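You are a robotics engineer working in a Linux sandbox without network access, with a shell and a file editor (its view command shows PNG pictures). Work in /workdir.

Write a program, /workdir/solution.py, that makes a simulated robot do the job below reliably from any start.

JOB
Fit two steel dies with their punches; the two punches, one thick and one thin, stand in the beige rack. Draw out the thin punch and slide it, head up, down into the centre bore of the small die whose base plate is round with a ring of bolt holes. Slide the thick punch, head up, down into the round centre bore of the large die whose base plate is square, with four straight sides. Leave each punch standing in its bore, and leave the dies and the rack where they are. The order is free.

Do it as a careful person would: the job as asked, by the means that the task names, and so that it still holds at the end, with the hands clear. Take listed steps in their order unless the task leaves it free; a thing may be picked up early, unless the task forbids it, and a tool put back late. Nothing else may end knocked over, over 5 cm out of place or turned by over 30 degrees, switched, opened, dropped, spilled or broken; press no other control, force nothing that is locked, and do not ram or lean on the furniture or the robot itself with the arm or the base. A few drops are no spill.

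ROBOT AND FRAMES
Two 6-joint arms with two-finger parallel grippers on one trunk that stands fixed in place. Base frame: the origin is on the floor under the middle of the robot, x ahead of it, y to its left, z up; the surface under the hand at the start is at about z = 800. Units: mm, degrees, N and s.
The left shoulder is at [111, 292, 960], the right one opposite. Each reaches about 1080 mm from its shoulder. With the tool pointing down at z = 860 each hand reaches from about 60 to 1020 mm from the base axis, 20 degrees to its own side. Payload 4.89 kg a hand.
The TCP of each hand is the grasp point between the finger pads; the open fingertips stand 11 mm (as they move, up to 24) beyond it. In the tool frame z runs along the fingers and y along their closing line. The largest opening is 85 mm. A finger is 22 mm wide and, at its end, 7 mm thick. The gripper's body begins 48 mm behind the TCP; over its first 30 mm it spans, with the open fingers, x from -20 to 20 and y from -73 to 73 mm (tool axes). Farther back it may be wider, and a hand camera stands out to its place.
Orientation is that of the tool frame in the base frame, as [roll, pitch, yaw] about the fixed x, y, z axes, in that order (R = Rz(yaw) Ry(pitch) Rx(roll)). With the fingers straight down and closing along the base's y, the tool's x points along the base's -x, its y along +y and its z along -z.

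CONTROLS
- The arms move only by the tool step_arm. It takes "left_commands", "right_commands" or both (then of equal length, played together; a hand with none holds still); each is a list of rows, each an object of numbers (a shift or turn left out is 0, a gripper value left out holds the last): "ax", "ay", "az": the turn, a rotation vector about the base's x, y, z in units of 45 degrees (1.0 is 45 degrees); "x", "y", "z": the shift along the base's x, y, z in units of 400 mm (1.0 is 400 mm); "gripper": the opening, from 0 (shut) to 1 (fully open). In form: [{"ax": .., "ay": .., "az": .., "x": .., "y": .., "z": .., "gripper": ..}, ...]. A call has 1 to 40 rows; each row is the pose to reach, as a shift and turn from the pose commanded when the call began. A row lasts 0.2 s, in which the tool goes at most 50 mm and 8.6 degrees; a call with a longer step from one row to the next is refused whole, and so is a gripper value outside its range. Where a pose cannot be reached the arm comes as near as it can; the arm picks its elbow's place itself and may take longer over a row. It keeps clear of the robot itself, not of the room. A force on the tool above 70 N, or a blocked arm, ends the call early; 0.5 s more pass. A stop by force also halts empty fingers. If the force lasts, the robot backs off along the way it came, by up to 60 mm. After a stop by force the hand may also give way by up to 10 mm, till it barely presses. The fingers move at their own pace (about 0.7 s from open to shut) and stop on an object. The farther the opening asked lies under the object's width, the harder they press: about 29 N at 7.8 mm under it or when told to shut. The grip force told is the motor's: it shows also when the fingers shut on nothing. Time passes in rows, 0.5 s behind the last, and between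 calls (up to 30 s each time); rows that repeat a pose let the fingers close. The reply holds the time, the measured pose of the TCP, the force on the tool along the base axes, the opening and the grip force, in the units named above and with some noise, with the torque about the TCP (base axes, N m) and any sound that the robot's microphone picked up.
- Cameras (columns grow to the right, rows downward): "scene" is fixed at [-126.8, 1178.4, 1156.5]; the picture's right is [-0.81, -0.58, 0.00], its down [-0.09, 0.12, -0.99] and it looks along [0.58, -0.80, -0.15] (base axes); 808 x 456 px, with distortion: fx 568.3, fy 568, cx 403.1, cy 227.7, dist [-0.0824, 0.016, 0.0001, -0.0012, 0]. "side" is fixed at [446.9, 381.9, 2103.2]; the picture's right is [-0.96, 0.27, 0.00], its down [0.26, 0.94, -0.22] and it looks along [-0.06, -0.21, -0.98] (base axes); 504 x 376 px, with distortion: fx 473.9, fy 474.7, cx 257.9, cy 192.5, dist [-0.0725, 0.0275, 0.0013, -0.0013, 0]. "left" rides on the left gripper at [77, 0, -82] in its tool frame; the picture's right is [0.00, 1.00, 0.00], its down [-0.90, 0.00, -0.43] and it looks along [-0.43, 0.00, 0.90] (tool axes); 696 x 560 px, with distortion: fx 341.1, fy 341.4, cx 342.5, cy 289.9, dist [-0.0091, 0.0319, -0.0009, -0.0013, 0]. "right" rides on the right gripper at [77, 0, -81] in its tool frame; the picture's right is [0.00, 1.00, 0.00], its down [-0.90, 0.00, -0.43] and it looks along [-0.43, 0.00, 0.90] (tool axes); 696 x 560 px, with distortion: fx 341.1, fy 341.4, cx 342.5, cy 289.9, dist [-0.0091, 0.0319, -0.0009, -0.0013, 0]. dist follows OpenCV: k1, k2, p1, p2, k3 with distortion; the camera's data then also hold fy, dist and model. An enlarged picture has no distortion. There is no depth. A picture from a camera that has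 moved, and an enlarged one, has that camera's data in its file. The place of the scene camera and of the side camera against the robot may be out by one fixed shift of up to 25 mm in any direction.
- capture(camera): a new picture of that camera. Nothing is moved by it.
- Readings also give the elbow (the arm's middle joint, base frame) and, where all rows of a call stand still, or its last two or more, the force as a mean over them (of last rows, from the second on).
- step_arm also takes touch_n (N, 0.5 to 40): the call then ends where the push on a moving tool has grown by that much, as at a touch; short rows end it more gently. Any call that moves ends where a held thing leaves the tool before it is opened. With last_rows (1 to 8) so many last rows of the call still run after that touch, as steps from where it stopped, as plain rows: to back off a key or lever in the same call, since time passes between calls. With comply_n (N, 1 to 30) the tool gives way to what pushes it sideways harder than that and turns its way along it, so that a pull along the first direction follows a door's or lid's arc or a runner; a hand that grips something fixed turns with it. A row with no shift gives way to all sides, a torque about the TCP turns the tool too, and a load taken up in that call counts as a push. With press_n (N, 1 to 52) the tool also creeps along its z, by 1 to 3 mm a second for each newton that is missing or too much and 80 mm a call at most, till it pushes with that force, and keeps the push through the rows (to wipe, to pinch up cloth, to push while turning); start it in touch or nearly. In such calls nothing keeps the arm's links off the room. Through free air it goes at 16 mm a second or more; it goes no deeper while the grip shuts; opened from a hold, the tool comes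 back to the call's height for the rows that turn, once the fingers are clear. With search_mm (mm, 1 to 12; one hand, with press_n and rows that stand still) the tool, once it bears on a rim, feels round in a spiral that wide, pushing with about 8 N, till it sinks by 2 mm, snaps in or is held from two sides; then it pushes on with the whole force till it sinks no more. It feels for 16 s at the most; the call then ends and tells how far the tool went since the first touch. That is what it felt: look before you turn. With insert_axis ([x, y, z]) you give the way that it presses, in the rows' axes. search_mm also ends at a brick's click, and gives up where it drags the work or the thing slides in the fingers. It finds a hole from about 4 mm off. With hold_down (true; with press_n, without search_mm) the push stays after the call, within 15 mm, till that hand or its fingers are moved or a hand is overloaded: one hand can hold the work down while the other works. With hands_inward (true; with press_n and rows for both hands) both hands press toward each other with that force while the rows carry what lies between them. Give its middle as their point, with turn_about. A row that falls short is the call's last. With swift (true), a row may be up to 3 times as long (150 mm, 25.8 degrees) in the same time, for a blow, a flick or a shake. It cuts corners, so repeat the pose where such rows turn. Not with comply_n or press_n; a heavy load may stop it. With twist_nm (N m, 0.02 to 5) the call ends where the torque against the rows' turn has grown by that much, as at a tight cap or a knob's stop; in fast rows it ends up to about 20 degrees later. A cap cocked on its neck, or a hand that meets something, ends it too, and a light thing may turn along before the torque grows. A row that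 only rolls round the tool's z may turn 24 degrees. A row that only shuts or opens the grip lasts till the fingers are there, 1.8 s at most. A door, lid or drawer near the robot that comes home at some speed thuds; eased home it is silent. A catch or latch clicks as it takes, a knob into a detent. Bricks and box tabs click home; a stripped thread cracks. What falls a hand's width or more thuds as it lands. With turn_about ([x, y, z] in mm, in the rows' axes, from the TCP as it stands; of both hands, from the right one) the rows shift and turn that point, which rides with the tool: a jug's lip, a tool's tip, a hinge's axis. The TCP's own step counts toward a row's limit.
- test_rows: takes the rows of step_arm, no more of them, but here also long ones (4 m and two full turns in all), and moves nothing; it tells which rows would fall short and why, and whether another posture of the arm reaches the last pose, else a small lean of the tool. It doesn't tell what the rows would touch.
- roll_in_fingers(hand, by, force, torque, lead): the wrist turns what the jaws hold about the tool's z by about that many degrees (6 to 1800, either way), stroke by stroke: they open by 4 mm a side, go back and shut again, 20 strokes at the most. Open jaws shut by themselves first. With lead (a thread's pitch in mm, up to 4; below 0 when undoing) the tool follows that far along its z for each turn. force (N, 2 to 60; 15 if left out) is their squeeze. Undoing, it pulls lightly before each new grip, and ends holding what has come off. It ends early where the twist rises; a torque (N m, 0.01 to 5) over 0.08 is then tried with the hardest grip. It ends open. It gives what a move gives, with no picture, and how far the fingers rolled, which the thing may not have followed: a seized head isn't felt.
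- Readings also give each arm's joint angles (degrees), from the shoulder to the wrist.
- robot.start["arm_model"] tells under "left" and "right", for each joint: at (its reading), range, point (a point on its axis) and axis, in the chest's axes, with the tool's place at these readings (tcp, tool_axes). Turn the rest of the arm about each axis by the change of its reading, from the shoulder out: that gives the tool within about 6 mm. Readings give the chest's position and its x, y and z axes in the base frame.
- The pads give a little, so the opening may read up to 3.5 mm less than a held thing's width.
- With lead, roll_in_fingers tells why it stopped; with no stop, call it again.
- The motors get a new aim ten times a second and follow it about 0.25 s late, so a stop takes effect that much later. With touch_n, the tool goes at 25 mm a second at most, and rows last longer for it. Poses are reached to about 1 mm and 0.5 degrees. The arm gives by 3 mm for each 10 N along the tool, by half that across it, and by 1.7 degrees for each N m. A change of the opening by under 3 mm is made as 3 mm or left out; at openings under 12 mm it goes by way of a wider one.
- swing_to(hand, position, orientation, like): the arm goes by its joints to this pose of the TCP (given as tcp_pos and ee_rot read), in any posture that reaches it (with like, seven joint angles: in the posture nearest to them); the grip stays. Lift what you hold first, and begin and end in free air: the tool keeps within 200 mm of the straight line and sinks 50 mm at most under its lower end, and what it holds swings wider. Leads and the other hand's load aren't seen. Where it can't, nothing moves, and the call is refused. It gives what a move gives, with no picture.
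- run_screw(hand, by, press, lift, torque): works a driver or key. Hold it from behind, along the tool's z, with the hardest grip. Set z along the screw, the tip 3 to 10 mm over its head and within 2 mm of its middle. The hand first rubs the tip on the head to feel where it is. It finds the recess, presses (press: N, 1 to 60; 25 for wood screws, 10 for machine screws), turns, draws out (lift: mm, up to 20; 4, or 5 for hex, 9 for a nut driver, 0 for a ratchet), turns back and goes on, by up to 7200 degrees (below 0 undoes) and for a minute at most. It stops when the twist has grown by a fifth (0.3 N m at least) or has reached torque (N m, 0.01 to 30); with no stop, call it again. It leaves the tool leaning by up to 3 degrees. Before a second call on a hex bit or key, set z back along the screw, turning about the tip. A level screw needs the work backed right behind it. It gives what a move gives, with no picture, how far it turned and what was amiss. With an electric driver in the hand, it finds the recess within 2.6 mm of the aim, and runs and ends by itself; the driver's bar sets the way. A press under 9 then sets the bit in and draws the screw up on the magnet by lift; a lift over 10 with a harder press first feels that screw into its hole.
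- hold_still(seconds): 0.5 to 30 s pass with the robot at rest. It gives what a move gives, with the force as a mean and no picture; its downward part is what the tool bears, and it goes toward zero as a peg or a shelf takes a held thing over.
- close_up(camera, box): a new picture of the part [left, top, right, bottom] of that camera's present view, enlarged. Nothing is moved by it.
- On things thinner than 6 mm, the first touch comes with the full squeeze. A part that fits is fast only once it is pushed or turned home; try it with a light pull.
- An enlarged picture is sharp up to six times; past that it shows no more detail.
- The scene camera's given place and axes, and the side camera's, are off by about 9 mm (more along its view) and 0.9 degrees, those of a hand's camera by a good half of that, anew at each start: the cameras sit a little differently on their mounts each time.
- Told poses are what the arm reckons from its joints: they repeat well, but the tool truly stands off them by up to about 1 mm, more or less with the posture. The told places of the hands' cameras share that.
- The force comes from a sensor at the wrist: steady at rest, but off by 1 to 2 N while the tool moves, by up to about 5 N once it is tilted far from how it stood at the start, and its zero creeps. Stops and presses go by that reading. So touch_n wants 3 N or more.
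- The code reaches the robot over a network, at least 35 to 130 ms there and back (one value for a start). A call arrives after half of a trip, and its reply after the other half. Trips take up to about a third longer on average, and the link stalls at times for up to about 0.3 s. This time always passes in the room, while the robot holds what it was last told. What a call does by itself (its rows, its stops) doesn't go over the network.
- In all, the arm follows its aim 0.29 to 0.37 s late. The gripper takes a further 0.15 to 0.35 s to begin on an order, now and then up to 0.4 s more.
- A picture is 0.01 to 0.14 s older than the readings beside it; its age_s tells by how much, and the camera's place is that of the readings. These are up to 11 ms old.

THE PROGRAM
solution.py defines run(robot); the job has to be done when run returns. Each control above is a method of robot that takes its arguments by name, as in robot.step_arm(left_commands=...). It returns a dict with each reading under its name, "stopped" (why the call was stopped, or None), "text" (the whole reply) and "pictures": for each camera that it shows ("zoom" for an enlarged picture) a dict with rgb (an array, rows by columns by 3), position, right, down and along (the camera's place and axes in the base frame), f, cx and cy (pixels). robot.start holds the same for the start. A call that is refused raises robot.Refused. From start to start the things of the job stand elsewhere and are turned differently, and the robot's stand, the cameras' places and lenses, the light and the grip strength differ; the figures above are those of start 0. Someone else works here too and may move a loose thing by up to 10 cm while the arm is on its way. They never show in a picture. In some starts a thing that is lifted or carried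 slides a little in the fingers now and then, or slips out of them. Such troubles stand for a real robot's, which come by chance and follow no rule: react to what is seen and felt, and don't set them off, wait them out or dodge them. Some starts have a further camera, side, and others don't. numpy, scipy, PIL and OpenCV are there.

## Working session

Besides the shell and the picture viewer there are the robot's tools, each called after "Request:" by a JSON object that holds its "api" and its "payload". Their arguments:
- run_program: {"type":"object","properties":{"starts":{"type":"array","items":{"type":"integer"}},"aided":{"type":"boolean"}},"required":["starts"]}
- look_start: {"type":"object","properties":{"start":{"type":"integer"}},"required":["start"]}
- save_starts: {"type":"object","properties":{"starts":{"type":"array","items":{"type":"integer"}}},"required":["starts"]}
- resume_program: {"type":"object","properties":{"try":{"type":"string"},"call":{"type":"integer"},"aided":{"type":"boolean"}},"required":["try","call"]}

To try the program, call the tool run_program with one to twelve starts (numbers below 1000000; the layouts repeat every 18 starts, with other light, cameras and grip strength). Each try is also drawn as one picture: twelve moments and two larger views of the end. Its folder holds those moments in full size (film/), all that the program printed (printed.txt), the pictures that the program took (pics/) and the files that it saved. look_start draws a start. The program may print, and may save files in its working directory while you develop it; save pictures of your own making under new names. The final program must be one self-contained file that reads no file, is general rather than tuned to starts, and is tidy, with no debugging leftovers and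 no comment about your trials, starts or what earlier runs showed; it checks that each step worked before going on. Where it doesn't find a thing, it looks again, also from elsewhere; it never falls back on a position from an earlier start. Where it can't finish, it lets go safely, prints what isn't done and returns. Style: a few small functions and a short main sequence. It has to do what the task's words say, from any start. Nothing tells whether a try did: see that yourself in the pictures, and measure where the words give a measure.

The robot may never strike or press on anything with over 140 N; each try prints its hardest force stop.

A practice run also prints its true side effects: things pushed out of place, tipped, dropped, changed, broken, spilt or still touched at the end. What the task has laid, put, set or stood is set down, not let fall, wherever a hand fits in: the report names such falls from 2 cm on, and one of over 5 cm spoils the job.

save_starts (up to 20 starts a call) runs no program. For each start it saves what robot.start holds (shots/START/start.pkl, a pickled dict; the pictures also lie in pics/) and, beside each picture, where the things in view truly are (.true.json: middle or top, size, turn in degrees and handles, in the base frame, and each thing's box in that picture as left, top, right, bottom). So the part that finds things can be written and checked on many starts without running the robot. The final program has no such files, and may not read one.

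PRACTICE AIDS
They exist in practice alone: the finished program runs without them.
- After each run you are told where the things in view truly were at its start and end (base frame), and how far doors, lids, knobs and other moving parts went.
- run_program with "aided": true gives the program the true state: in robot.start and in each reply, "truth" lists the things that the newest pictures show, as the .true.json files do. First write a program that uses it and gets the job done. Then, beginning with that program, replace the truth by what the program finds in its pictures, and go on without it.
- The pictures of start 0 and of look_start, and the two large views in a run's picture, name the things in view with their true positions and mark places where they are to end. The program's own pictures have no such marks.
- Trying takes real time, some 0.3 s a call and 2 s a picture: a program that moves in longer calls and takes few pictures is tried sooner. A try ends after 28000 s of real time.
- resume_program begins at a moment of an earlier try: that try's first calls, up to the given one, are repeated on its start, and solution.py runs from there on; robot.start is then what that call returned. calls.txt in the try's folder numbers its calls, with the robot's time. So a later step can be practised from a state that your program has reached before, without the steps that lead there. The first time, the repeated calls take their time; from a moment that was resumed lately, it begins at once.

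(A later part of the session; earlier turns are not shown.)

```bash
cd /workdir; cat clean.py
```

```text
"""Moves the thin and the thick punch from the beige rack into the bores of their dies.

The left arm does the work and its hand camera the looking. Lengths are in mm.
"""
from collections import namedtuple
from functools import partial

import cv2
import numpy as np
from scipy.optimize import least_squares
from scipy.spatial.transform import Rotation

# A die: height of its top and of its base plate, radius of its boss and of its bore's mouth,
# and its bolt holes around the bore. A punch: diameter of its head and of its shank.
Die = namedtuple("Die", "name height plate boss bore holes")
Punch = namedtuple("Punch", "name head shank")
# A thing found: the middle of its top, its holes, its turn in degrees, how well it matched.
Site = namedtuple("Site", "centre holes yaw score")

ROUND_DIE = Die("round die", 44, 24, 27.8, 5.25,
                [-35.6 - 16.3j, -32.2 + 21.1j, -11.1 + 37.8j, 18.1 + 34.8j, 35.5 + 14.4j, 32 - 22.8j])
SQUARE_DIE = Die("square die", 56, 32, 37.8, 6.87,
                 [-40.9 + 44.8j, -40.7 + 22j, -39.7 - 28.9j, -20 + 44j, 0.3 + 58.9j,
                  37.9 - 29.9j, 39.9 + 43.1j])
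JOBS = [(Punch("thin punch", 12, 9), ROUND_DIE), (Punch("thick punch", 15, 12), SQUARE_DIE)]
TABLE = 800.0        # first guess; calibrate() measures it
RACK_SIZE = (80, 116, 36)
RACK_HOLES = [x + 1j * y for x in (-18, 18) for y in (-36, 36)]
RACK_FLOOR = 6
PUNCH_LENGTH = 95
CHAMFER = 0.75

GRIP_DEPTH = 26     # TCP below the punch's top: the pads take the shank just under the head
TIP = PUNCH_LENGTH - GRIP_DEPTH + 1.5   # held punch's tip below the TCP
FINGERTIPS = 24     # shut fingertips below the TCP
OPENING = 40
TRAVEL = 230        # TCP above the table on the way: a held punch clears a standing one
PARKED = (380, -460, 1170)
VIEWPOINTS = [(400, 120, 1170), (400, 330, 1170), (400, -120, 1170),
              (560, 250, 1130), (560, -50, 1130), (400, 560, 1170)]
# Yaw, pitch and roll of the tool, and where the bore then lies in the tool frame.
CALIBRATION = [(0, 0, 0, (0, 0, 200)), (0, 0, 0, (60, 0, 100)), (0, 0, 0, (0, 0, 100)),
               (70, 0, 0, (0, 0, 100)), (0, 25, 0, (-20, 0, 110)), (-70, 0, 0, (0, 0, 100)),
               (0, 0, 25, (0, 0, 110)), (0, -25, 0, (0, 0, 110)), (0, 0, -25, (0, 0, 110)),
               (0, 0, 0, (0, -60, 120))]
UP = np.array([0.0, 0.0, 1.0])


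class Failure(Exception):
    """A step did not work."""


# ---------------------------------------------------------------- geometry

def pointing_down(yaw=0, pitch=0, roll=0):
    return (Rotation.from_euler("xyz", [roll, pitch, yaw], degrees=True)
            * Rotation.from_euler("y", 180, degrees=True))


def flat(points, z=0.0):
    """Turns x + iy into [x, y, z]."""
    return np.stack([np.real(points), np.imag(points), np.full(np.shape(points), z)], -1)


def ring(count):
    return flat(np.exp(2j * np.pi * np.arange(count) / count))


def grid(centre, reach, step):
    ticks = np.arange(-reach, reach + step / 2, step)
    return centre + flat(ticks[None, :] + 1j * ticks[:, None])


class View:
    """A picture and its camera, corrected by the mount's error (shift, then turn in degrees)."""

    def __init__(self, picture, mount):
        axes = Rotation.from_matrix(np.transpose([picture[k] for k in ("right", "down", "along")]))
        self.picture = picture
        self.position = picture["position"] + axes.apply(mount[:3])
        self.axes = (axes * Rotation.from_rotvec(mount[3:], degrees=True)).as_matrix()

    def project(self, points):
        seen = (points - self.position) @ self.axes
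        x, y = (np.clip(seen[..., k] / np.maximum(seen[..., 2], 1), -2, 2) for k in (0, 1))
        k1, k2, p1, p2, k3 = self.picture.get("dist", np.zeros(5))
        r = x * x + y * y
        bend = 1 + r * (k1 + r * (k2 + r * k3))
        u = x * bend + 2 * p1 * x * y + p2 * (r + 2 * x * x)
        v = y * bend + p1 * (r + 2 * y * y) + 2 * p2 * x * y
        return np.stack([self.picture["cx"] + self.picture["f"] * u,
                         self.picture["cy"] + self.picture.get("fy", self.picture["f"]) * v], -1)

    def colour(self, points):
        """The picture's colour at points of the room; NaN outside the picture."""
        pixels = self.project(points).astype(np.float32).reshape(-1, points.shape[-2], 2)
        return cv2.remap(self.picture["rgb"].astype(np.float32), pixels, None, cv2.INTER_LINEAR,
                         borderValue=(np.nan,) * 3).reshape(points.shape)

    def grey(self, points):
        return self.colour(points).mean(-1)

    def toward_camera(self, points, rise):
        """The points that cover these in the picture and lie higher by rise."""
        sight = self.position - points
        return points + sight * rise / sight[..., 2:]


# ---------------------------------------------------------------- finding things in a picture

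def darkness(view, points, radius=10, share=0.5):
    """How much darker each point is than a ring around it, from 0 to 1."""
    inner = np.mean([view.grey(points + 2 * way) for way in ring(4)], 0)
    outer = np.quantile([view.grey(points + radius * way) for way in ring(12)], share, axis=0)
    return np.nan_to_num(1 - (inner + 5) / (outer + 5)).clip(0, 1)


def bore_likeness(die, view, points, step):
    return cv2.GaussianBlur(darkness(view, points, die.bore + 5, 0.25), (0, 0), 2 / step)


def in_place(view, site):
    """Tells whether the holes on the camera's side of a thing are still where they were."""
    nearest = np.argsort(np.linalg.norm(site.holes - view.position, axis=1))[:2]
    leeway = grid(np.zeros(3), 3, 3).reshape(-1, 1, 3)
    return darkness(view, site.holes[nearest] + leeway).mean(1).max() > 0.55


def yellowness(view, points, white):
    colour = view.colour(points) / white + 5
    return np.nan_to_num(1 - colour[..., 2] / colour[..., :2].mean(-1))


def find_dies(die, arm, view, centre, reach):
    """Dark spots on a smooth boss, scored by how well the die's bolt holes fit around them."""
    points = grid(np.array([*centre[:2], arm.table + die.height]), reach, 1.0)
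    dark = bore_likeness(die, view, points, 1.0)
    peaks = (dark == cv2.dilate(dark, np.ones((13, 13)))) & (dark > 0.3)
    turns = np.outer([0.95, 1, 1.05], np.exp(1j * np.radians(np.arange(0, 360, 3)))).ravel()
    patterns = flat(np.outer(turns, die.holes), die.plate - die.height)
    face = np.multiply.outer([0.5, 0.65, 0.8], die.boss * ring(36))
    for bore, depth in zip(points[peaks], dark[peaks]):
        shade = np.log(view.grey(bore + face) + 5)
        if not np.abs(np.diff(shade)).mean() < 0.14:
            continue
        holes = bore + patterns
        past_boss = view.toward_camera(holes, die.height - die.plate) - bore
        shown = np.linalg.norm(past_boss, axis=-1) > die.boss + 2
        scores = ((darkness(view, holes) / 0.8).clip(0, 1) * shown).sum(1) / shown.sum(1).clip(4)
        best = scores.argmax()
        yield Site(bore, holes[best], np.angle(turns[best], deg=True), scores[best] * min(2 * depth, 1))


def find_racks(arm, view, centre, reach):
    """Beige patches, scored by how near they come to the rack's outline."""
    points = grid(np.array([*centre[:2], arm.table + RACK_SIZE[2]]), reach + 80, 1.0)
    yellow = cv2.GaussianBlur(yellowness(view, points, arm.white), (0, 0), 1)
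    for least in (0.09, 0.13, 0.17):
        mask = ((yellow > least) & (yellow < 0.5)).astype(np.uint8)
        mask = cv2.morphologyEx(mask, cv2.MORPH_OPEN, np.ones((7, 7)))
        for outline in cv2.findContours(mask, cv2.RETR_EXTERNAL, cv2.CHAIN_APPROX_NONE)[0]:
            (x, y), sides, angle = cv2.minAreaRect(outline)
            misfit = np.abs(np.sort(sides) - RACK_SIZE[:2]).sum() / 150
            filled = cv2.contourArea(outline) / max(np.prod(sides), 1)
            yaw = (angle + (90 if sides[0] < sides[1] else 0)) % 180 - 90
            middle = points[0, 0] + [x, y, 0]
            holes = middle + flat(np.multiply(RACK_HOLES, np.exp(1j * np.radians(yaw))))
            yield Site(middle, holes, yaw, min(filled + 0.1, 1) - misfit)


def find_head(punch, arm, view, centre, reach):
    """The middle of a steel disc as wide as the punch's head, seen against the beige rack."""
    for step in (0.4, 0.08):
        points = grid(centre, reach, step)
        yellow = yellowness(view, points, arm.white).astype(np.float32)
        offsets = grid(np.zeros(3), punch.head / 2 + 1.6, step)
        outside = np.linalg.norm(offsets, axis=-1) - punch.head / 2
        rim = (outside * np.exp(-(outside / 0.6) ** 2)).astype(np.float32)
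        match = cv2.matchTemplate(yellow, rim, cv2.TM_CCOEFF_NORMED)
        row, column = np.unravel_index(match.argmax(), match.shape)
        centre, reach = points[row, column] - offsets[0, 0], punch.head
    inner, outer = (yellowness(view, centre + ring(36) * (punch.head / 2 + gap), arm.white)
                    for gap in (-0.8, 0.8))
    return centre, np.mean(outer - inner > max(0.35 * np.median(outer), 0.03))


def fit_bore(die, view, centre, reach):
    """The middle of the bore's mouth, from the two edges of its chamfer."""
    points = grid(centre, reach, 0.5)
    centre = points.reshape(-1, 3)[bore_likeness(die, view, points, 0.5).argmax()]
    radii = np.arange(0.3 * die.bore, die.bore + 2.5, 0.04)
    lean = view.toward_camera(centre, CHAMFER)[:2] - centre[:2]

    def misses(middle, edge):
        outer = np.linalg.norm(edge - middle, axis=1) - die.bore
        inner = np.linalg.norm(edge - middle - lean, axis=1) - die.bore + CHAMFER
        return np.where(np.abs(outer) < np.abs(inner), outer, inner)

    for _ in range(3):
        spokes = centre + ring(90)[:, None] * radii[:, None]
        shade = np.nan_to_num(view.grey(spokes))
        rise = cv2.GaussianBlur(np.gradient(shade, axis=1), (0, 0), 2.5, sigmaY=0.3)
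        black, bright = np.median(shade[:, :5]), np.median(shade[:, -25:], axis=1, keepdims=True)
        rise[shade > 0.15 * black + 0.85 * bright] = 0
        edge = spokes[np.arange(90), rise.argmax(1), :2]
        rough = least_squares(lambda q: np.linalg.norm(edge - q[:2], axis=1) - q[2],
                              [*centre[:2], die.bore], loss="cauchy").x[:2]
        fit = min((least_squares(misses, rough - k * lean, args=(edge,), loss="cauchy", f_scale=0.1)
                   for k in (0, 0.5, 1)), key=lambda result: result.cost)
        centre = np.array([*fit.x, centre[2]])
    return centre, np.mean(np.abs(fit.fun) < 0.3)


def fit_mount(die, pictures, bore, mount):
    """The bore's place and the camera's mount error that best explain pictures from all sides."""
    sightings = []
    for picture in pictures:
        view = View(picture, mount)
        centre, quality = fit_bore(die, view, bore, 16)
        if quality > 0.5:
            sightings.append((picture, view.project(centre)))

    def misses(unknown):
        across = [(View(picture, unknown[3:]).project(unknown[:3]) - pixel) * 200 / picture["f"]
                  for picture, pixel in sightings]
        expected = (unknown[2:] - [TABLE + die.height, 0, 0, 0, 0, 0, 0]) / [3, 5, 5, 9, 0.5, 0.5, 0.5]
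        return np.concatenate(across + [0.2 * expected])

    fit = least_squares(misses, np.r_[bore, mount], x_scale=[1] * 6 + [0.2] * 3)
    agreeing = np.sum(np.linalg.norm(fit.fun[:-7].reshape(-1, 2), axis=1) < 1)
    return fit.x[:3], fit.x[3:], agreeing


# ---------------------------------------------------------------- the arm

class Arm:
    """An arm with its hand camera, and what is known of that camera and of the table."""

    def __init__(self, robot, side):
        self.robot, self.side, self.reading = robot, side, robot.start
        self.aim = self.pose()
        self.mount, self.white, self.table = np.zeros(6), None, TABLE
        self.calibrated = False
        self.tip = None     # of the held punch, in the tool frame

    def pose(self, reading=None):
        reading = reading or self.reading
        return (np.array(reading[f"{self.side}_tcp_pos"], float),
                Rotation.from_euler("xyz", reading[f"{self.side}_ee_rot"], degrees=True))

    def height(self):
        return self.pose()[0][2]

    def holds(self, punch):
        return abs(self.reading[f"{self.side}_width"] - punch.shank) < 1.5

    def step(self, rows, **options):
        self.reading = self.robot.step_arm(**{f"{self.side}_commands": rows}, **options)

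    def grip(self, opening):
        self.step([{"gripper": opening / 85}] * 4)

    def move(self, place, turn=pointing_down(), pace=45, **options):
        """Goes straight to a pose, at most pace mm a row; tells whether it got there."""
        shift = place - self.aim[0]
        spin = (turn * self.aim[1].inv()).as_rotvec(degrees=True)
        count = int(max(np.linalg.norm(shift) / pace, np.linalg.norm(spin) / 8)) + 1
        self.step([dict(zip(("x", "y", "z", "ax", "ay", "az"),
                            (np.r_[shift / 400, spin / 45] * min(k / count, 1)).tolist()))
                   for k in range(1, count + 2)], **options)
        reached, turned = self.pose()
        arrived = not self.reading["stopped"] and np.linalg.norm(reached - place) < 3
        # Rows count from the commanded pose: keep track of it, drawn toward the readings.
        pull = 0.3 if arrived else 1.0
        self.aim = (place + pull * (reached - place),
                    Rotation.from_rotvec(pull * (turned * turn.inv()).as_rotvec()) * turn)
        return arrived

    def move_to_height(self, z, **options):
        return self.move(np.array([*self.aim[0][:2], z]), self.aim[1], **options)

    def rise(self):
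        self.move_to_height(max(self.height(), self.table + TRAVEL), pace=25)

    def withdraw(self):
        self.grip(OPENING)
        self.rise()

    def press(self, force, **options):
        self.step([{}] * 3, press_n=force, **options)
        self.aim = self.pose()

    def look(self, point=None, radius=None):
        """Takes a picture: the whole view, or enlarged around a point."""
        if point is None:
            return View(self.robot.capture(camera=self.side)["pictures"][self.side], self.mount)
        first = self.robot.start["pictures"][self.side]
        (place, turn), (first_place, first_turn) = self.pose(), self.pose(self.robot.start)
        outline = first_place + (first_turn * turn.inv()).apply(point + radius * ring(16) - place)
        pixels, size = View(first, self.mount).project(outline), np.array(first["rgb"].shape[1::-1])
        box = np.r_[pixels.min(0).clip(0, size - 60), pixels.max(0).clip(60, size)].astype(int)
        reply = self.robot.close_up(camera=self.side, box=box.tolist())
        return View(reply["pictures"]["zoom"], self.mount)


# ---------------------------------------------------------------- the steps

def likely_places(arm, finder, last_seen):
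    """Where a thing was last seen, then the best matches from one viewpoint after another."""
    if last_seen:
        yield last_seen.centre
    for place in np.array(VIEWPOINTS, float):
        arm.move(place)
        view = arm.look()
        if arm.white is None:
            pixels = view.picture["rgb"].reshape(-1, 3).astype(float)
            pixels = pixels[(pixels.min(1) > 30) & (pixels.max(1) < 250)]
            arm.white = np.median(pixels / pixels.mean(1, keepdims=True), 0)
        sites = sorted(finder(arm, view, np.array([480, place[1]]), 300), key=lambda site: -site.score)
        yield from [site.centre for site in sites[:2] if site.score > 0.7]


def locate(arm, name, finder, last_seen=None):
    """Finds a thing and confirms it from straight above; gives its site and that view."""
    for guess in likely_places(arm, finder, last_seen):
        for _ in range(3):
            arm.move(np.array([guess[0] + 70, guess[1], arm.table + TRAVEL]))
            view = arm.look(guess, 100)
            site = max(finder(arm, view, guess, 70), key=lambda site: site.score, default=None)
            if site is None or site.score < 0.6:
                break
            if np.linalg.norm(site.centre - guess) > 10:
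                guess = site.centre
            elif site.score > 0.87:
                return site, view
            else:
                break
    raise Failure(f"the {name} was not found")


def calibrate(arm, die, bore):
    """Learns how the camera truly sits, and the table's height, from views of one bore."""
    pictures = []
    arm.mount = np.zeros(6)
    for *angles, in_tool in CALIBRATION:
        turn = pointing_down(*angles)
        arm.move(bore - turn.apply(in_tool), turn)
        pictures.append(arm.look(bore, 32).picture)
        bore, arm.mount, agreeing = fit_mount(die, pictures, bore, arm.mount)
    bore, arm.mount, agreeing = fit_mount(die, pictures, bore, arm.mount)
    if agreeing < len(pictures) - 2:
        arm.mount = np.zeros(6)
        raise Failure("the views of the bore do not agree")
    arm.table, arm.calibrated = bore[2] - die.height, True
    arm.rise()


def draw_out(arm, punch):
    """Takes the punch out of the rack; gives the rack's site and the mouth of the emptied hole."""
    rack, view = locate(arm, "rack", find_racks)
    stick_out = (RACK_FLOOR + PUNCH_LENGTH - RACK_SIZE[2]) * UP
    top, match = find_head(punch, arm, view, rack.centre + stick_out, 55)
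    if match < 0.75:
        raise Failure("its head was not found in the rack")
    if not (arm.move(top + 40 * UP, pointing_down(rack.yaw)) and in_place(arm.look(), rack)):
        raise Failure("the hand did not come over it")
    if not arm.move_to_height(top[2] - GRIP_DEPTH, pace=10, touch_n=8):
        raise Failure("the fingers met something on the way down")
    arm.grip(0)
    if not arm.holds(punch):
        raise Failure("the fingers did not close on its shank")
    place, turn = arm.pose()
    arm.tip = turn.inv().apply(top - PUNCH_LENGTH * UP - place) * [1, 0, 1]
    arm.move_to_height(top[2] + 15, pace=6)
    arm.rise()
    return rack, top - stick_out


def enter(arm, mouth):
    """Lowers the tip to a hole in stages, steering by the readings, and on into its mouth."""
    if not arm.move(mouth + (TIP + 25) * UP):
        return False
    for gap in (18, 12, 7, 3):
        place, turn = arm.pose()
        target = arm.aim[0] + 0.7 * (mouth - place - turn.apply(arm.tip))
        arm.move(np.array([*target[:2], mouth[2] + TIP + gap]), arm.aim[1], pace=3)
    return arm.move_to_height(mouth[2] + TIP - 10, pace=2, touch_n=5)


def slide_in(arm, site, mouth, floor):
    """Slides the held punch down a hole as far as the fingers can follow it, and lets go."""
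    lowest = max(mouth[2] + FINGERTIPS + 1.5, floor + TIP - 3)
    if any(enter(arm, mouth) for _ in range(3)):
        arm.move_to_height(lowest, pace=4, touch_n=6)
    for search in (2, 4):
        if lowest + 8 < arm.height() < mouth[2] + TIP + 5:
            arm.press(10, search_mm=search)
    if arm.height() > lowest + 8:
        raise Failure("it does not go in")
    if not in_place(arm.look(), site):
        raise Failure("the hole has moved")
    arm.grip(OPENING)


def insert(arm, punch, die, last_seen):
    """Carries the held punch to its die and slides it into the bore."""
    site, _ = locate(arm, die.name, partial(find_dies, die), last_seen)
    arm.move(site.centre + (TIP + 32) * UP)
    bore, quality = fit_bore(die, arm.look(site.centre, 25), site.centre, 6)
    if not arm.holds(punch):
        raise Failure("it slipped out of the fingers")
    if quality < 0.5:
        raise Failure("the bore is not clear to see")
    slide_in(arm, site, bore, arm.table)


def put_back(arm, rack, mouth):
    """Returns the held punch to its hole in the rack, or at least lowers it till it bears."""
    arm.rise()
    try:
        now, _ = locate(arm, "rack", find_racks, rack)
        turned = Rotation.from_euler("z", now.yaw - rack.yaw, degrees=True)
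        slide_in(arm, now, now.centre + turned.apply(mouth - rack.centre), arm.table + RACK_FLOOR)
    except Failure:
        arm.rise()
        arm.move(np.array([*mouth[:2], arm.table + TRAVEL]))
        arm.move_to_height(arm.table + TIP - 5, pace=10, touch_n=5)


def check_seated(arm):
    """Feels with shut fingers for the head just let go, and pushes it home if it stands high."""
    seated = arm.table + PUNCH_LENGTH + FINGERTIPS
    arm.move_to_height(seated + 25, pace=15)
    arm.grip(0)
    touched = not arm.move_to_height(seated - 5, pace=2, touch_n=4)
    if touched and arm.height() > seated + 3:
        arm.press(15)
    if not touched or arm.height() > seated + 3:
        raise Failure("its head is not at the height of a seated punch")


def fit_punch(arm, punch, die):
    site, _ = locate(arm, die.name, partial(find_dies, die))
    if not arm.calibrated:
        calibrate(arm, die, site.centre)
    origin = draw_out(arm, punch)
    try:
        insert(arm, punch, die, site)
    finally:
        if arm.holds(punch):
            put_back(arm, *origin)
    check_seated(arm)


def run(robot):
    Arm(robot, "right").move(np.array(PARKED, float))
    arm = Arm(robot, "left")
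    arm.grip(OPENING)
    for punch, die in JOBS:
        for _ in range(3):
            try:
                fit_punch(arm, punch, die)
                print(f"The {punch.name} stands in the {die.name}.")
                break
            except (Failure, robot.Refused) as trouble:
                print(f"Trouble with the {punch.name}: {trouble}.")
            finally:
                arm.withdraw()
        else:
            print(f"Not done: the {punch.name} is not in the {die.name}.")
```

```bash
cd /workdir; cat fault.py; cat wrap.py; ls runs | tail; cat runs/010_start121/printed.txt; cat runs/010_start121/log.txt | cut -c1-220 | head -150
```

```text
_n = {'ins': 0}
_insert = insert
def insert(arm, punch, die, last_seen):
    _n['ins'] += 1
    if _n['ins'] == 1: raise Failure('INJECTED')
    if _n['ins'] == 2: last_seen = last_seen._replace(centre=last_seen.centre + [-60, 80, 0])
    if _n['ins'] == 3: arm.tip = arm.tip + [1.5, -1.5, 0]; last_seen = last_seen._replace(centre=last_seen.centre + [40, 40, 0])
    _insert(arm, punch, die, last_seen)
_run2 = run
class _Re:
    def __init__(s, r, start): s._r = r; s.start = start; s.Refused = r.Refused
    def __getattr__(s, n): return getattr(s._r, n)
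def run(robot):
    P = np.array([t for t in robot.start['truth'] if t['name'] == 'thin punch'][0]['centre']) + [18, 0, 0]
    r = Arm(robot, 'right'); r.move(np.array(PARKED, float))
    a = Arm(robot, 'left'); a.move(np.array([P[0] + 28, P[1] + 85, 1000.])); a.grip(0)
    a.move_to_height(845, pace=20, touch_n=10)
    a.move(np.array([P[0] + 28, P[1] + 85, 845.]) + [0, -1, 0])
    a.move_to_height(1000); a.move(np.array([P[0] - 70, P[1] + 48, 1000.])); a.move_to_height(845, pace=20, touch_n=10)
    a.move(np.array([P[0] - 30, P[1] + 48, 845.]), pace=3)
    a.move(np.array([P[0] - 70, P[1] + 48, 845.])); a.move_to_height(1050)
    st = dict(a.reading); st['pictures'] = robot.capture(camera='left')['pictures']
    _run2(_Re(robot, st))


# ================= development logging =================
import pickle as _pk, time as _tm
_F = open('log.txt', 'w'); np.set_printoptions(precision=2, suppress=True, linewidth=250)
def _log(*a): print(*a, file=_F, flush=True)
class _Proxy:
    def __init__(s, r): s._r = r; s.start = r.start; s.Refused = r.Refused; s.n = 0
    def __getattr__(s, name):
        def call(**k):
            rep = getattr(s._r, name)(**k); s.n += 1
            if name == 'step_arm':
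                h = 'left' if 'left_commands' in k else 'right'
                _log(s.n, 't', rep['time'], h[0], {a: b for a, b in k.items() if 'commands' not in a}, rep[h + '_tcp_pos'], rep[h + '_ee_rot'], 'F', rep[h + '_ft_force'], 'w', rep[h + '_width'], rep[h + '_grip_force'], ('STOP ' + rep['stopped'][:110]) if rep['stopped'] else '')
            else:
                _log(s.n, name, k.get('box', ''), [(t['name'][:5], t.get('centre'), t.get('tilt')) for t in rep.get('truth', []) if t['name'] in ('thin punch', 'thick punch')])
            return rep
        return call
def _spy(name, show):
    f = globals()[name]
    def g(*a, **k):
        r = f(*a, **k)
        if hasattr(r, '__next__'): r = list(r)
        _log('   ', name, show(r, a)); return r
    globals()[name] = g
_sites = lambda r, a: [(s.centre[:2].round(1).tolist(), round(float(s.score), 2)) for s in sorted(r, key=lambda s: -s.score)[:3]]
_spy('find_dies', _sites); _spy('find_racks', _sites)
_spy('find_head', lambda r, a: r); _spy('fit_mount', lambda r, a: r)
_spy('in_place', lambda r, a: (r, darkness(a[0], a[1].holes[np.argsort(np.linalg.norm(a[1].holes - a[0].position, axis=1))])))
_fb = fit_bore
def fit_bore(die, view, c, reach):
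    r = _fb(die, view, c, reach)
    if reach < 10: _log('    fit_bore', r)
    return r
_run = run
def run(robot): _run(_Proxy(robot))
007_start114
008_start108
009_start100
009_start101
009_start102
009_start106
009_start108
009_start109
010_start121
010_start130
Trouble with the thin punch: INJECTED.
Trouble with the thin punch: the rack was not found.
Trouble with the thin punch: the rack was not found.
Not done: the thin punch is not in the round die.
Trouble with the thick punch: the rack was not found.
Trouble with the thick punch: the rack was not found.
Trouble with the thick punch: the rack was not found.
Not done: the thick punch is not in the square die.
1 t 33.8 r {} [380.0, -459.9, 1170.3] [180.0, -0.1, -180.0] F [0.2, 0.1, -0.2] w 85.3 0.1 
2 t 35.9 l {} [359.9, -81.5, 1050.2] [-180.0, 0.0, 180.0] F [0.1, -0.3, -0.4] w 40.0 0.1 
3 t 37.9 l {} [399.4, 120.0, 1168.8] [-179.9, 0.1, 180.0] F [-0.4, -0.1, 0.0] w 40.0 0.0 
4 capture  [('thin ', [427.0, -130.0, 853.0], 0), ('thick', [462.0, -135.0, 853.0], 0)]
    find_dies [([531.0, 92.0], 1.0), ([530.0, 290.0], 0.77), ([749.0, 134.0], 0.47)]
5 t 40.6 l {} [601.5, 92.2, 1029.8] [-180.0, 0.0, 180.0] F [-0.9, 0.0, 0.2] w 40.0 0.0 
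6 close_up [201, 0, 481, 267] [('thin ', [427.0, -130.0, 853.0], 0), ('thick', [462.0, -135.0, 853.0], 0)]
    find_dies [([531.0, 93.0], 1.0), ([523.0, 57.0], 0.42), ([504.0, 118.0], 0.4)]
7 t 42.0 l {} [530.8, 92.8, 1043.6] [179.9, -0.1, 180.0] F [-0.2, -0.4, 0.4] w 40.0 0.1 
8 close_up [304, 190, 380, 265] [('thin ', [427.0, -130.0, 853.0], 0), ('thick', [462.0, -135.0, 853.0], 0)]
    fit_mount (array([532.03,  93.08, 844.  ]), array([-0., -0., -0.,  0., -0., -0.]), np.int64(1))
9 t 43.6 l {} [592.6, 93.0, 943.9] [179.9, -0.2, -180.0] F [-0.5, 0.0, 0.4] w 40.0 0.1 
10 close_up [278, 90, 405, 227] [('thin ', [427.0, -130.0, 853.0], 0), ('thick', [462.0, -135.0, 853.0], 0)]
    fit_mount (array([531.47,  93.44, 844.34]), array([-0.  , -0.4 ,  2.7 ,  0.1 ,  0.07, -0.01]), np.int64(2))
11 t 45.0 l {} [531.7, 92.9, 944.7] [179.9, -0.1, -180.0] F [-0.2, 0.4, 0.2] w 40.0 0.1 
12 close_up [286, 220, 398, 324] [('thin ', [427.0, -130.0, 853.0], 0), ('thick', [462.0, -135.0, 853.0], 0)]
    fit_mount (array([531.21,  93.06, 844.28]), array([-0.  , -0.32,  2.22,  0.16,  0.04, -0.22]), np.int64(3))
13 t 47.8 l {} [531.8, 93.0, 944.7] [179.8, -0.2, -110.0] F [0.6, -0.5, -0.4] w 40.0 0.0 
14 close_up [286, 221, 398, 324] [('thin ', [427.0, -130.0, 853.0], 0), ('thick', [462.0, -135.0, 853.0], 0)]
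    fit_mount (array([528.93,  93.08, 844.48]), array([ 0.03, -2.32,  1.13,  0.16,  0.03, -0.23]), np.int64(4))
15 t 50.9 l {} [557.5, 92.8, 952.4] [-179.8, -24.8, 179.8] F [-1.3, -0.1, -0.1] w 40.0 0.2 
16 close_up [291, 250, 394, 353] [('thin ', [427.0, -130.0, 853.0], 0), ('thick', [462.0, -135.0, 853.0], 0)]
    fit_mount (array([528.87,  93.02, 843.49]), array([ 0.06, -2.8 ,  2.01,  0.16,  0.04, -0.34]), np.int64(5))
17 t 54.1 l {} [528.7, 92.9, 943.3] [-180.0, -0.1, 110.1] F [-0.7, 0.5, 0.5] w 40.0 0.1 
18 close_up [286, 225, 398, 329] [('thin ', [427.0, -130.0, 853.0], 0), ('thick', [462.0, -135.0, 853.0], 0)]
    fit_mount (array([529.03,  92.95, 843.75]), array([-0.15, -2.7 ,  2.09,  0.14,  0.06, -0.29]), np.int64(6))
19 t 57.2 l {} [529.3, 46.4, 943.4] [155.0, 0.0, 179.9] F [0.2, 0.6, 0.7] w 40.0 0.1 
20 close_up [290, 220, 388, 320] [('thin ', [427.0, -130.0, 853.0], 0), ('thick', [462.0, -135.0, 853.0], 0)]
    fit_mount (array([529.01,  92.98, 843.95]), array([-0.13, -2.54,  1.84,  0.15,  0.06, -0.27]), np.int64(7))
21 t 59.4 l {} [482.9, 93.0, 943.8] [180.0, 24.8, -179.8] F [0.0, -0.4, 0.3] w 40.0 0.1 
22 close_up [288, 232, 395, 306] [('thin ', [427.0, -130.0, 853.0], 0), ('thick', [462.0, -135.0, 853.0], 0)]
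    fit_mount (array([529.01,  92.97, 843.91]), array([-0.14, -2.54,  1.85,  0.15,  0.06, -0.28]), np.int64(8))
23 t 61.5 l {} [528.5, 139.6, 943.5] [-155.0, 0.0, 179.8] F [-0.7, -0.6, 0.2] w 40.0 0.1 
24 close_up [296, 221, 393, 321] [('thin ', [427.0, -130.0, 853.0], 0), ('thick', [462.0, -135.0, 853.0], 0)]
    fit_mount (array([529.02,  92.97, 843.98]), array([-0.13, -2.53,  1.85,  0.15,  0.06, -0.29]), np.int64(9))
25 t 63.5 l {} [528.8, 152.9, 964.1] [-180.0, 0.0, -179.9] F [0.4, 0.2, 0.2] w 40.0 0.0 
26 close_up [194, 215, 297, 311] [('thin ', [427.0, -130.0, 853.0], 0), ('thick', [462.0, -135.0, 853.0], 0)]
    fit_mount (array([529.03,  92.97, 843.98]), array([-0.15, -2.54,  1.9 ,  0.15,  0.07, -0.29]), np.int64(10))
    fit_mount (array([529.02,  92.97, 843.98]), array([-0.15, -2.53,  1.89,  0.15,  0.07, -0.29]), np.int64(10))
27 t 65.6 l {} [528.4, 152.8, 1030.1] [-180.0, 0.0, -179.9] F [0.1, -0.2, -0.2] w 40.0 0.1 
28 t 67.4 l {} [399.6, 120.0, 1170.0] [-179.9, 0.1, -179.9] F [0.2, 0.0, 0.0] w 40.0 0.0 
29 capture  [('thin ', [427.0, -130.0, 853.0], 0), ('thick', [462.0, -135.0, 853.0], 0)]
    find_racks [([443.0, -124.7], 0.79), ([443.1, -125.0], 0.78), ([443.2, -124.2], 0.73)]
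30 t 69.9 l {} [512.9, -124.6, 1029.2] [-180.0, -0.1, -179.9] F [-0.5, 0.2, 0.3] w 40.0 0.1 
31 close_up [205, 0, 479, 269] [('thin ', [427.0, -130.0, 853.0], 0), ('thick', [462.0, -135.0, 853.0], 0)]
    find_racks [([448.3, -133.3], 0.92), ([449.2, -133.5], 0.91), ([450.8, -133.8], 0.89)]
32 t 71.0 l {} [518.3, -133.1, 1029.6] [-180.0, 0.0, -179.9] F [-0.9, 0.4, 0.5] w 40.0 0.0 
33 close_up [205, 0, 479, 268] [('thin ', [427.0, -130.0, 853.0], 0), ('thick', [462.0, -135.0, 853.0], 0)]
    find_racks [([450.0, -133.6], 0.92), ([448.4, -133.3], 0.91), ([450.6, -133.7], 0.9)]
    find_head (array([ 426.68, -129.6 ,  900.98]), np.float64(1.0))
34 t 72.6 l {} [426.5, -129.4, 941.4] [-180.0, -0.1, 171.1] F [1.0, 0.2, -0.3] w 40.0 0.1 
35 capture  [('thin ', [427.0, -130.0, 853.0], 0), ('thick', [462.0, -135.0, 853.0], 0)]
    in_place (np.True_, array([0.2 , 0.17, 0.42, 0.27], dtype=float32))
36 t 76.2 l {'touch_n': 8} [427.2, -129.8, 875.3] [-180.0, -0.1, 171.1] F [-0.9, 0.2, 0.6] w 40.0 0.1 
37 t 78.3 l {} [427.2, -129.8, 875.3] [-180.0, -0.1, 171.1] F [-0.7, 0.5, 0.5] w 9.2 30.3 
38 t 80.6 l {} [427.0, -129.7, 916.1] [-180.0, -0.1, 171.1] F [-0.5, -0.2, -0.7] w 9.2 29.7 
39 t 82.5 l {} [426.9, -129.6, 1029.9] [-180.0, -0.1, 171.1] F [0.2, 0.0, -0.2] w 9.2 30.6 
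40 t 83.5 l {} [426.9, -129.6, 1029.7] [-180.0, -0.1, 171.1] F [-0.4, -0.2, -0.4] w 9.2 30.8 
41 t 85.0 l {} [520.0, -133.3, 1029.7] [-179.8, 0.2, -180.0] F [-0.5, -0.4, 0.5] w 9.2 29.8 
42 close_up [206, 0, 480, 267] [('thin ', [519.0, -133.0, 1006.0], 0), ('thick', [462.0, -135.0, 853.0], 0)]
    find_racks [([449.9, -133.3], 0.92), ([448.9, -133.2], 0.9), ([451.1, -133.5], 0.89)]
43 t 86.8 l {} [426.4, -129.4, 931.2] [179.8, 0.1, 179.9] F [-0.6, 0.3, -0.4] w 7.6 31.0 
44 t 88.3 l {} [427.5, -129.3, 924.8] [179.8, 0.2, 180.0] F [-0.2, 1.3, -0.8] w 7.6 30.7 
45 t 89.8 l {} [426.8, -129.6, 918.8] [179.7, 0.2, 180.0] F [-0.5, 0.8, 0.3] w 7.6 30.9 
46 t 91.0 l {} [426.8, -129.5, 913.5] [179.8, 0.1, 179.9] F [-0.7, -1.0, -0.1] w 7.6 31.1 
47 t 92.3 l {} [426.8, -129.7, 909.2] [179.8, 0.1, 179.9] F [-0.6, -0.1, -0.5] w 7.6 31.0 
48 t 94.6 l {'touch_n': 5} [426.9, -129.3, 897.2] [179.8, 0.1, 179.9] F [0.0, -0.2, -0.8] w 7.6 31.0 
49 t 96.7 l {'touch_n': 6} [426.5, -129.6, 873.3] [179.8, 0.1, 180.0] F [-0.2, 0.6, 0.5] w 7.6 30.2 
50 capture  [('thin ', [433.0, -129.0, 863.0], 60), ('thick', [463.0, -139.0, 854.0], 5)]
    in_place (np.True_, array([0.14, 0.16, 0.39, 0.  ], dtype=float32))
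51 t 98.9 l {} [426.5, -129.6, 873.3] [179.8, 0.1, 180.0] F [-0.2, 0.0, 0.8] w 40.0 0.2 
52 t 100.3 l {} [426.5, -129.6, 873.3] [179.8, 0.1, 180.0] F [-0.2, -0.1, 0.5] w 40.0 0.1 
53 t 102.6 l {} [426.7, -129.4, 1030.3] [179.8, 0.1, 180.0] F [-0.6, -0.3, -0.1] w 40.0 0.1 
54 t 104.9 l {} [400.0, 119.2, 1170.0] [-179.8, -0.2, 179.9] F [-1.0, 0.4, 0.0] w 40.0 0.0 
55 capture  [('thin ', [434.0, -130.0, 840.0], 90), ('thick', [463.0, -136.0, 853.0], 0)]
    find_dies [([527.0, 93.0], 1.0), ([524.0, 289.0], 0.76), ([741.0, 136.0], 0.51)]
56 t 107.5 l {} [597.4, 92.7, 1029.9] [-179.9, -0.2, 179.9] F [0.0, 0.1, -0.1] w 40.0 0.2 
57 close_up [202, 0, 483, 272] [('thin ', [434.0, -130.0, 840.0], 90), ('thick', [463.0, -136.0, 853.0], 0)]
    find_dies [([529.0, 93.0], 1.0), ([521.0, 57.0], 0.43), ([501.0, 117.0], 0.4)]
58 t 109.7 l {} [399.7, 120.2, 1169.5] [-179.9, 0.0, 179.9] F [0.5, -0.2, 0.3] w 40.0 0.1 
59 capture  [('thin ', [434.0, -130.0, 840.0], 90), ('thick', [463.0, -136.0, 853.0], 0)]
    find_racks [([443.5, -95.0], 0.79), ([443.8, -96.0], 0.76), ([445.2, -125.6], 0.65)]
60 t 112.1 l {} [513.4, -95.6, 1029.9] [-179.9, 0.1, 179.9] F [-0.5, 0.7, -0.2] w 40.0 0.0 
61 close_up [207, 0, 480, 268] [('thin ', [434.0, -130.0, 840.0], 90), ('thick', [463.0, -136.0, 853.0], 0)]
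    find_racks [([448.9, -134.7], 0.89), ([453.0, -107.1], 0.61), ([452.7, -106.3], 0.59)]
62 t 113.2 l {} [518.8, -134.6, 1030.3] [180.0, 0.1, 180.0] F [-0.5, 0.8, -0.2] w 40.0 0.0 
63 close_up [205, 0, 478, 267] [('thin ', [434.0, -130.0, 840.0], 90), ('thick', [463.0, -136.0, 853.0], 0)]
    find_racks [([450.0, -134.7], 0.85), ([451.4, -135.1], 0.82), ([440.6, -159.4], 0.59)]
64 t 114.4 l {} [514.1, -96.1, 1030.0] [-179.9, 0.1, 180.0] F [0.0, 0.0, -0.2] w 40.0 0.0 
65 close_up [206, 0, 479, 267] [('thin ', [434.0, -130.0, 840.0], 90), ('thick', [463.0, -136.0, 853.0], 0)]
    find_racks [([449.7, -134.5], 0.89), ([453.7, -106.7], 0.61), ([453.1, -106.3], 0.58)]
66 t 115.5 l {} [519.6, -134.9, 1029.5] [179.9, 0.1, 180.0] F [-0.2, 0.2, 0.2] w 40.0 0.0 
67 close_up [205, 0, 479, 268] [('thin ', [434.0, -130.0, 840.0], 90), ('thick', [463.0, -136.0, 853.0], 0)]
    find_racks [([449.8, -134.8], 0.85), ([451.3, -135.2], 0.81), ([440.5, -159.3], 0.59)]
68 t 118.9 l {} [399.4, 329.6, 1169.8] [-180.0, 0.1, 180.0] F [-0.2, -0.7, 0.0] w 40.0 0.0 
69 capture  [('thin ', [434.0, -130.0, 840.0], 90), ('thick', [463.0, -136.0, 853.0], 0)]
    find_racks [([444.5, -36.0], 0.29), ([444.5, -38.0], 0.19), ([444.5, -39.5], 0.07)]
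70 t 121.9 l {} [400.2, -120.2, 1169.8] [179.9, 0.1, 180.0] F [-0.9, -0.2, 0.0] w 40.0 0.1 
71 capture  [('thin ', [434.0, -130.0, 840.0], 90), ('thick', [463.0, -136.0, 853.0], 0)]
    find_racks [([440.0, -163.5], 0.69), ([438.5, -158.0], 0.66), ([438.6, -157.4], 0.64)]
72 t 124.9 l {} [560.1, 250.7, 1129.9] [-180.0, 0.1, 180.0] F [-0.3, -0.2, 0.0] w 40.0 0.0 
73 capture  [('thin ', [434.0, -130.0, 840.0], 90), ('thick', [463.0, -136.0, 853.0], 0)]
    find_racks [([463.1, -51.1], 0.29), ([466.9, -50.1], 0.28), ([468.0, -51.6], 0.23)]
74 t 127.3 l {} [559.8, -50.1, 1130.1] [179.9, 0.1, 180.0] F [-0.7, 0.4, 0.0] w 40.0 0.1 
75 capture  [('thin ', [434.0, -130.0, 840.0], 90), ('thick', [463.0, -136.0, 853.0], 0)]
    find_racks [([448.1, -133.6], 0.89), ([451.9, -134.4], 0.79), ([450.0, -100.5], 0.58)]
76 t 129.1 l {} [518.5, -133.5, 1030.0] [-180.0, 0.1, 180.0] F [-0.5, 0.5, 0.2] w 40.0 0.1 
77 close_up [205, 0, 479, 267] [('thin ', [434.0, -130.0, 840.0], 90), ('thick', [463.0, -136.0, 853.0], 0)]
    find_racks [([450.8, -135.0], 0.84), ([450.3, -134.9], 0.83), ([440.5, -159.3], 0.58)]
78 t 130.3 l {} [521.9, -133.9, 1030.1] [-180.0, 0.1, 180.0] F [-0.6, 0.1, 0.5] w 40.0 0.1 
79 close_up [205, 0, 478, 267] [('thin ', [434.0, -130.0, 840.0], 90), ('thick', [463.0, -136.0, 853.0], 0)]
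    find_racks [([449.5, -134.9], 0.84), ([450.8, -135.2], 0.83), ([440.1, -159.3], 0.58)]
80 t 134.4 l {} [399.6, 559.8, 1170.4] [-179.9, -0.1, -180.0] F [-0.4, -0.5, 0.2] w 40.0 0.0 
81 capture  [('thin ', [434.0, -130.0, 840.0], 90), ('thick', [463.0, -136.0, 853.0], 0)]
    find_racks [([712.5, 300.5], -0.19), ([698.0, 215.0], -0.19), ([678.0, 204.0], -0.19)]
82 t 136.1 l {} [399.7, 559.8, 1170.6] [-179.9, -0.1, -180.0] F [-0.7, -0.8, -0.1] w 40.0 0.1 
83 t 137.2 l {} [399.7, 559.8, 1170.6] [-179.9, -0.1, -180.0] F [-0.4, -0.5, 0.2] w 40.0 0.1 
84 t 140.0 l {} [399.9, 119.9, 1170.3] [-180.0, -0.1, -180.0] F [-0.1, 0.0, 0.3] w 40.0 0.1 
85 capture  [('thin ', [434.0, -130.0, 840.0], 90), ('thick', [463.0, -136.0, 853.0], 0)]
    find_dies [([528.0, 93.0], 1.0), ([525.0, 289.0], 0.74), ([742.0, 135.0], 0.47)]
86 t 142.6 l {} [598.7, 92.8, 1030.0] [-179.9, -0.2, -180.0] F [-0.9, 0.1, 0.4] w 40.0 0.1 
87 close_up [202, 0, 483, 271] [('thin ', [434.0, -130.0, 840.0], 90), ('thick', [463.0, -136.0, 853.0], 0)]
    find_dies [([529.0, 93.0], 1.0), ([520.0, 57.0], 0.41), ([501.0, 117.0], 0.4)]
88 t 144.8 l {} [399.4, 120.0, 1169.9] [-179.9, 0.0, -180.0] F [-0.6, -0.1, 0.7] w 40.0 0.1 
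89 capture  [('thin ', [434.0, -130.0, 840.0], 90), ('thick', [463.0, -136.0, 853.0], 0)]
    find_racks [([443.5, -96.6], 0.78), ([442.9, -96.1], 0.75), ([442.9, -125.7], 0.66)]
90 t 147.2 l {} [513.8, -97.2, 1029.9] [179.8, 0.0, 179.9] F [-0.7, 0.3, 0.2] w 40.0 0.1 
91 close_up [205, 0, 478, 268] [('thin ', [434.0, -130.0, 840.0], 90), ('thick', [463.0, -136.0, 853.0], 0)]
    find_racks [([449.3, -134.8], 0.89), ([453.0, -106.4], 0.61), ([452.5, -106.1], 0.58)]
92 t 148.3 l {} [519.2, -134.9, 1029.9] [179.8, 0.0, -180.0] F [0.1, 0.3, 0.8] w 40.0 0.1 
93 close_up [204, 0, 478, 268] [('thin ', [434.0, -130.0, 840.0], 90), ('thick', [463.0, -136.0, 853.0], 0)]
    find_racks [([450.0, -135.0], 0.84), ([450.6, -135.1], 0.82), ([440.3, -159.5], 0.58)]
94 t 149.5 l {} [513.0, -95.8, 1030.6] [-180.0, 0.1, 180.0] F [-0.9, -0.3, 0.1] w 40.0 0.0 
95 close_up [205, 0, 478, 267] [('thin ', [434.0, -130.0, 840.0], 90), ('thick', [463.0, -136.0, 853.0], 0)]
    find_racks [([448.9, -134.5], 0.9), ([452.7, -106.6], 0.61), ([452.2, -105.9], 0.58)]
96 t 150.7 l {} [519.0, -133.8, 1029.6] [179.8, 0.0, -180.0] F [-0.4, 0.1, -0.2] w 40.0 0.1 
97 close_up [203, 0, 477, 268] [('thin ', [434.0, -130.0, 840.0], 90), ('thick', [463.0, -136.0, 853.0], 0)]
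    find_racks [([449.6, -134.8], 0.84), ([451.4, -135.2], 0.82), ([440.6, -159.5], 0.58)]
98 t 154.0 l {} [399.5, 329.5, 1170.0] [179.9, 0.1, -180.0] F [-0.2, -1.2, 0.6] w 40.0 0.1 
99 capture  [('thin ', [434.0, -130.0, 840.0], 90), ('thick', [463.0, -136.0, 853.0], 0)]
    find_racks [([444.5, -36.0], 0.27), ([444.5, -38.0], 0.17), ([441.5, -39.5], 0.04)]
100 t 157.1 l {} [400.0, -119.9, 1169.3] [180.0, -0.1, 180.0] F [-0.1, -0.1, -0.1] w 40.0 0.0 
101 capture  [('thin ', [434.0, -130.0, 840.0], 90), ('thick', [463.0, -136.0, 853.0], 0)]
    find_racks [([442.0, -134.8], 0.89), ([437.9, -158.7], 0.66), ([437.0, -164.5], 0.65)]
102 t 159.2 l {} [512.4, -135.2, 1029.8] [-179.9, -0.2, 180.0] F [-0.5, 0.2, 0.5] w 40.0 0.1 
103 close_up [207, 0, 480, 268] [('thin ', [434.0, -130.0, 840.0], 90), ('thick', [463.0, -136.0, 853.0], 0)]
    find_racks [([449.8, -134.8], 0.84), ([450.5, -135.0], 0.84), ([440.8, -159.4], 0.59)]
104 t 161.9 l {} [560.5, 250.0, 1130.7] [-179.8, -0.2, 180.0] F [-0.6, 0.4, 0.5] w 40.0 0.1 
105 capture  [('thin ', [434.0, -130.0, 840.0], 90), ('thick', [463.0, -136.0, 853.0], 0)]
    find_racks [([461.1, -52.0], 0.33), ([464.2, -50.6], 0.32), ([464.4, -51.3], 0.26)]
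```

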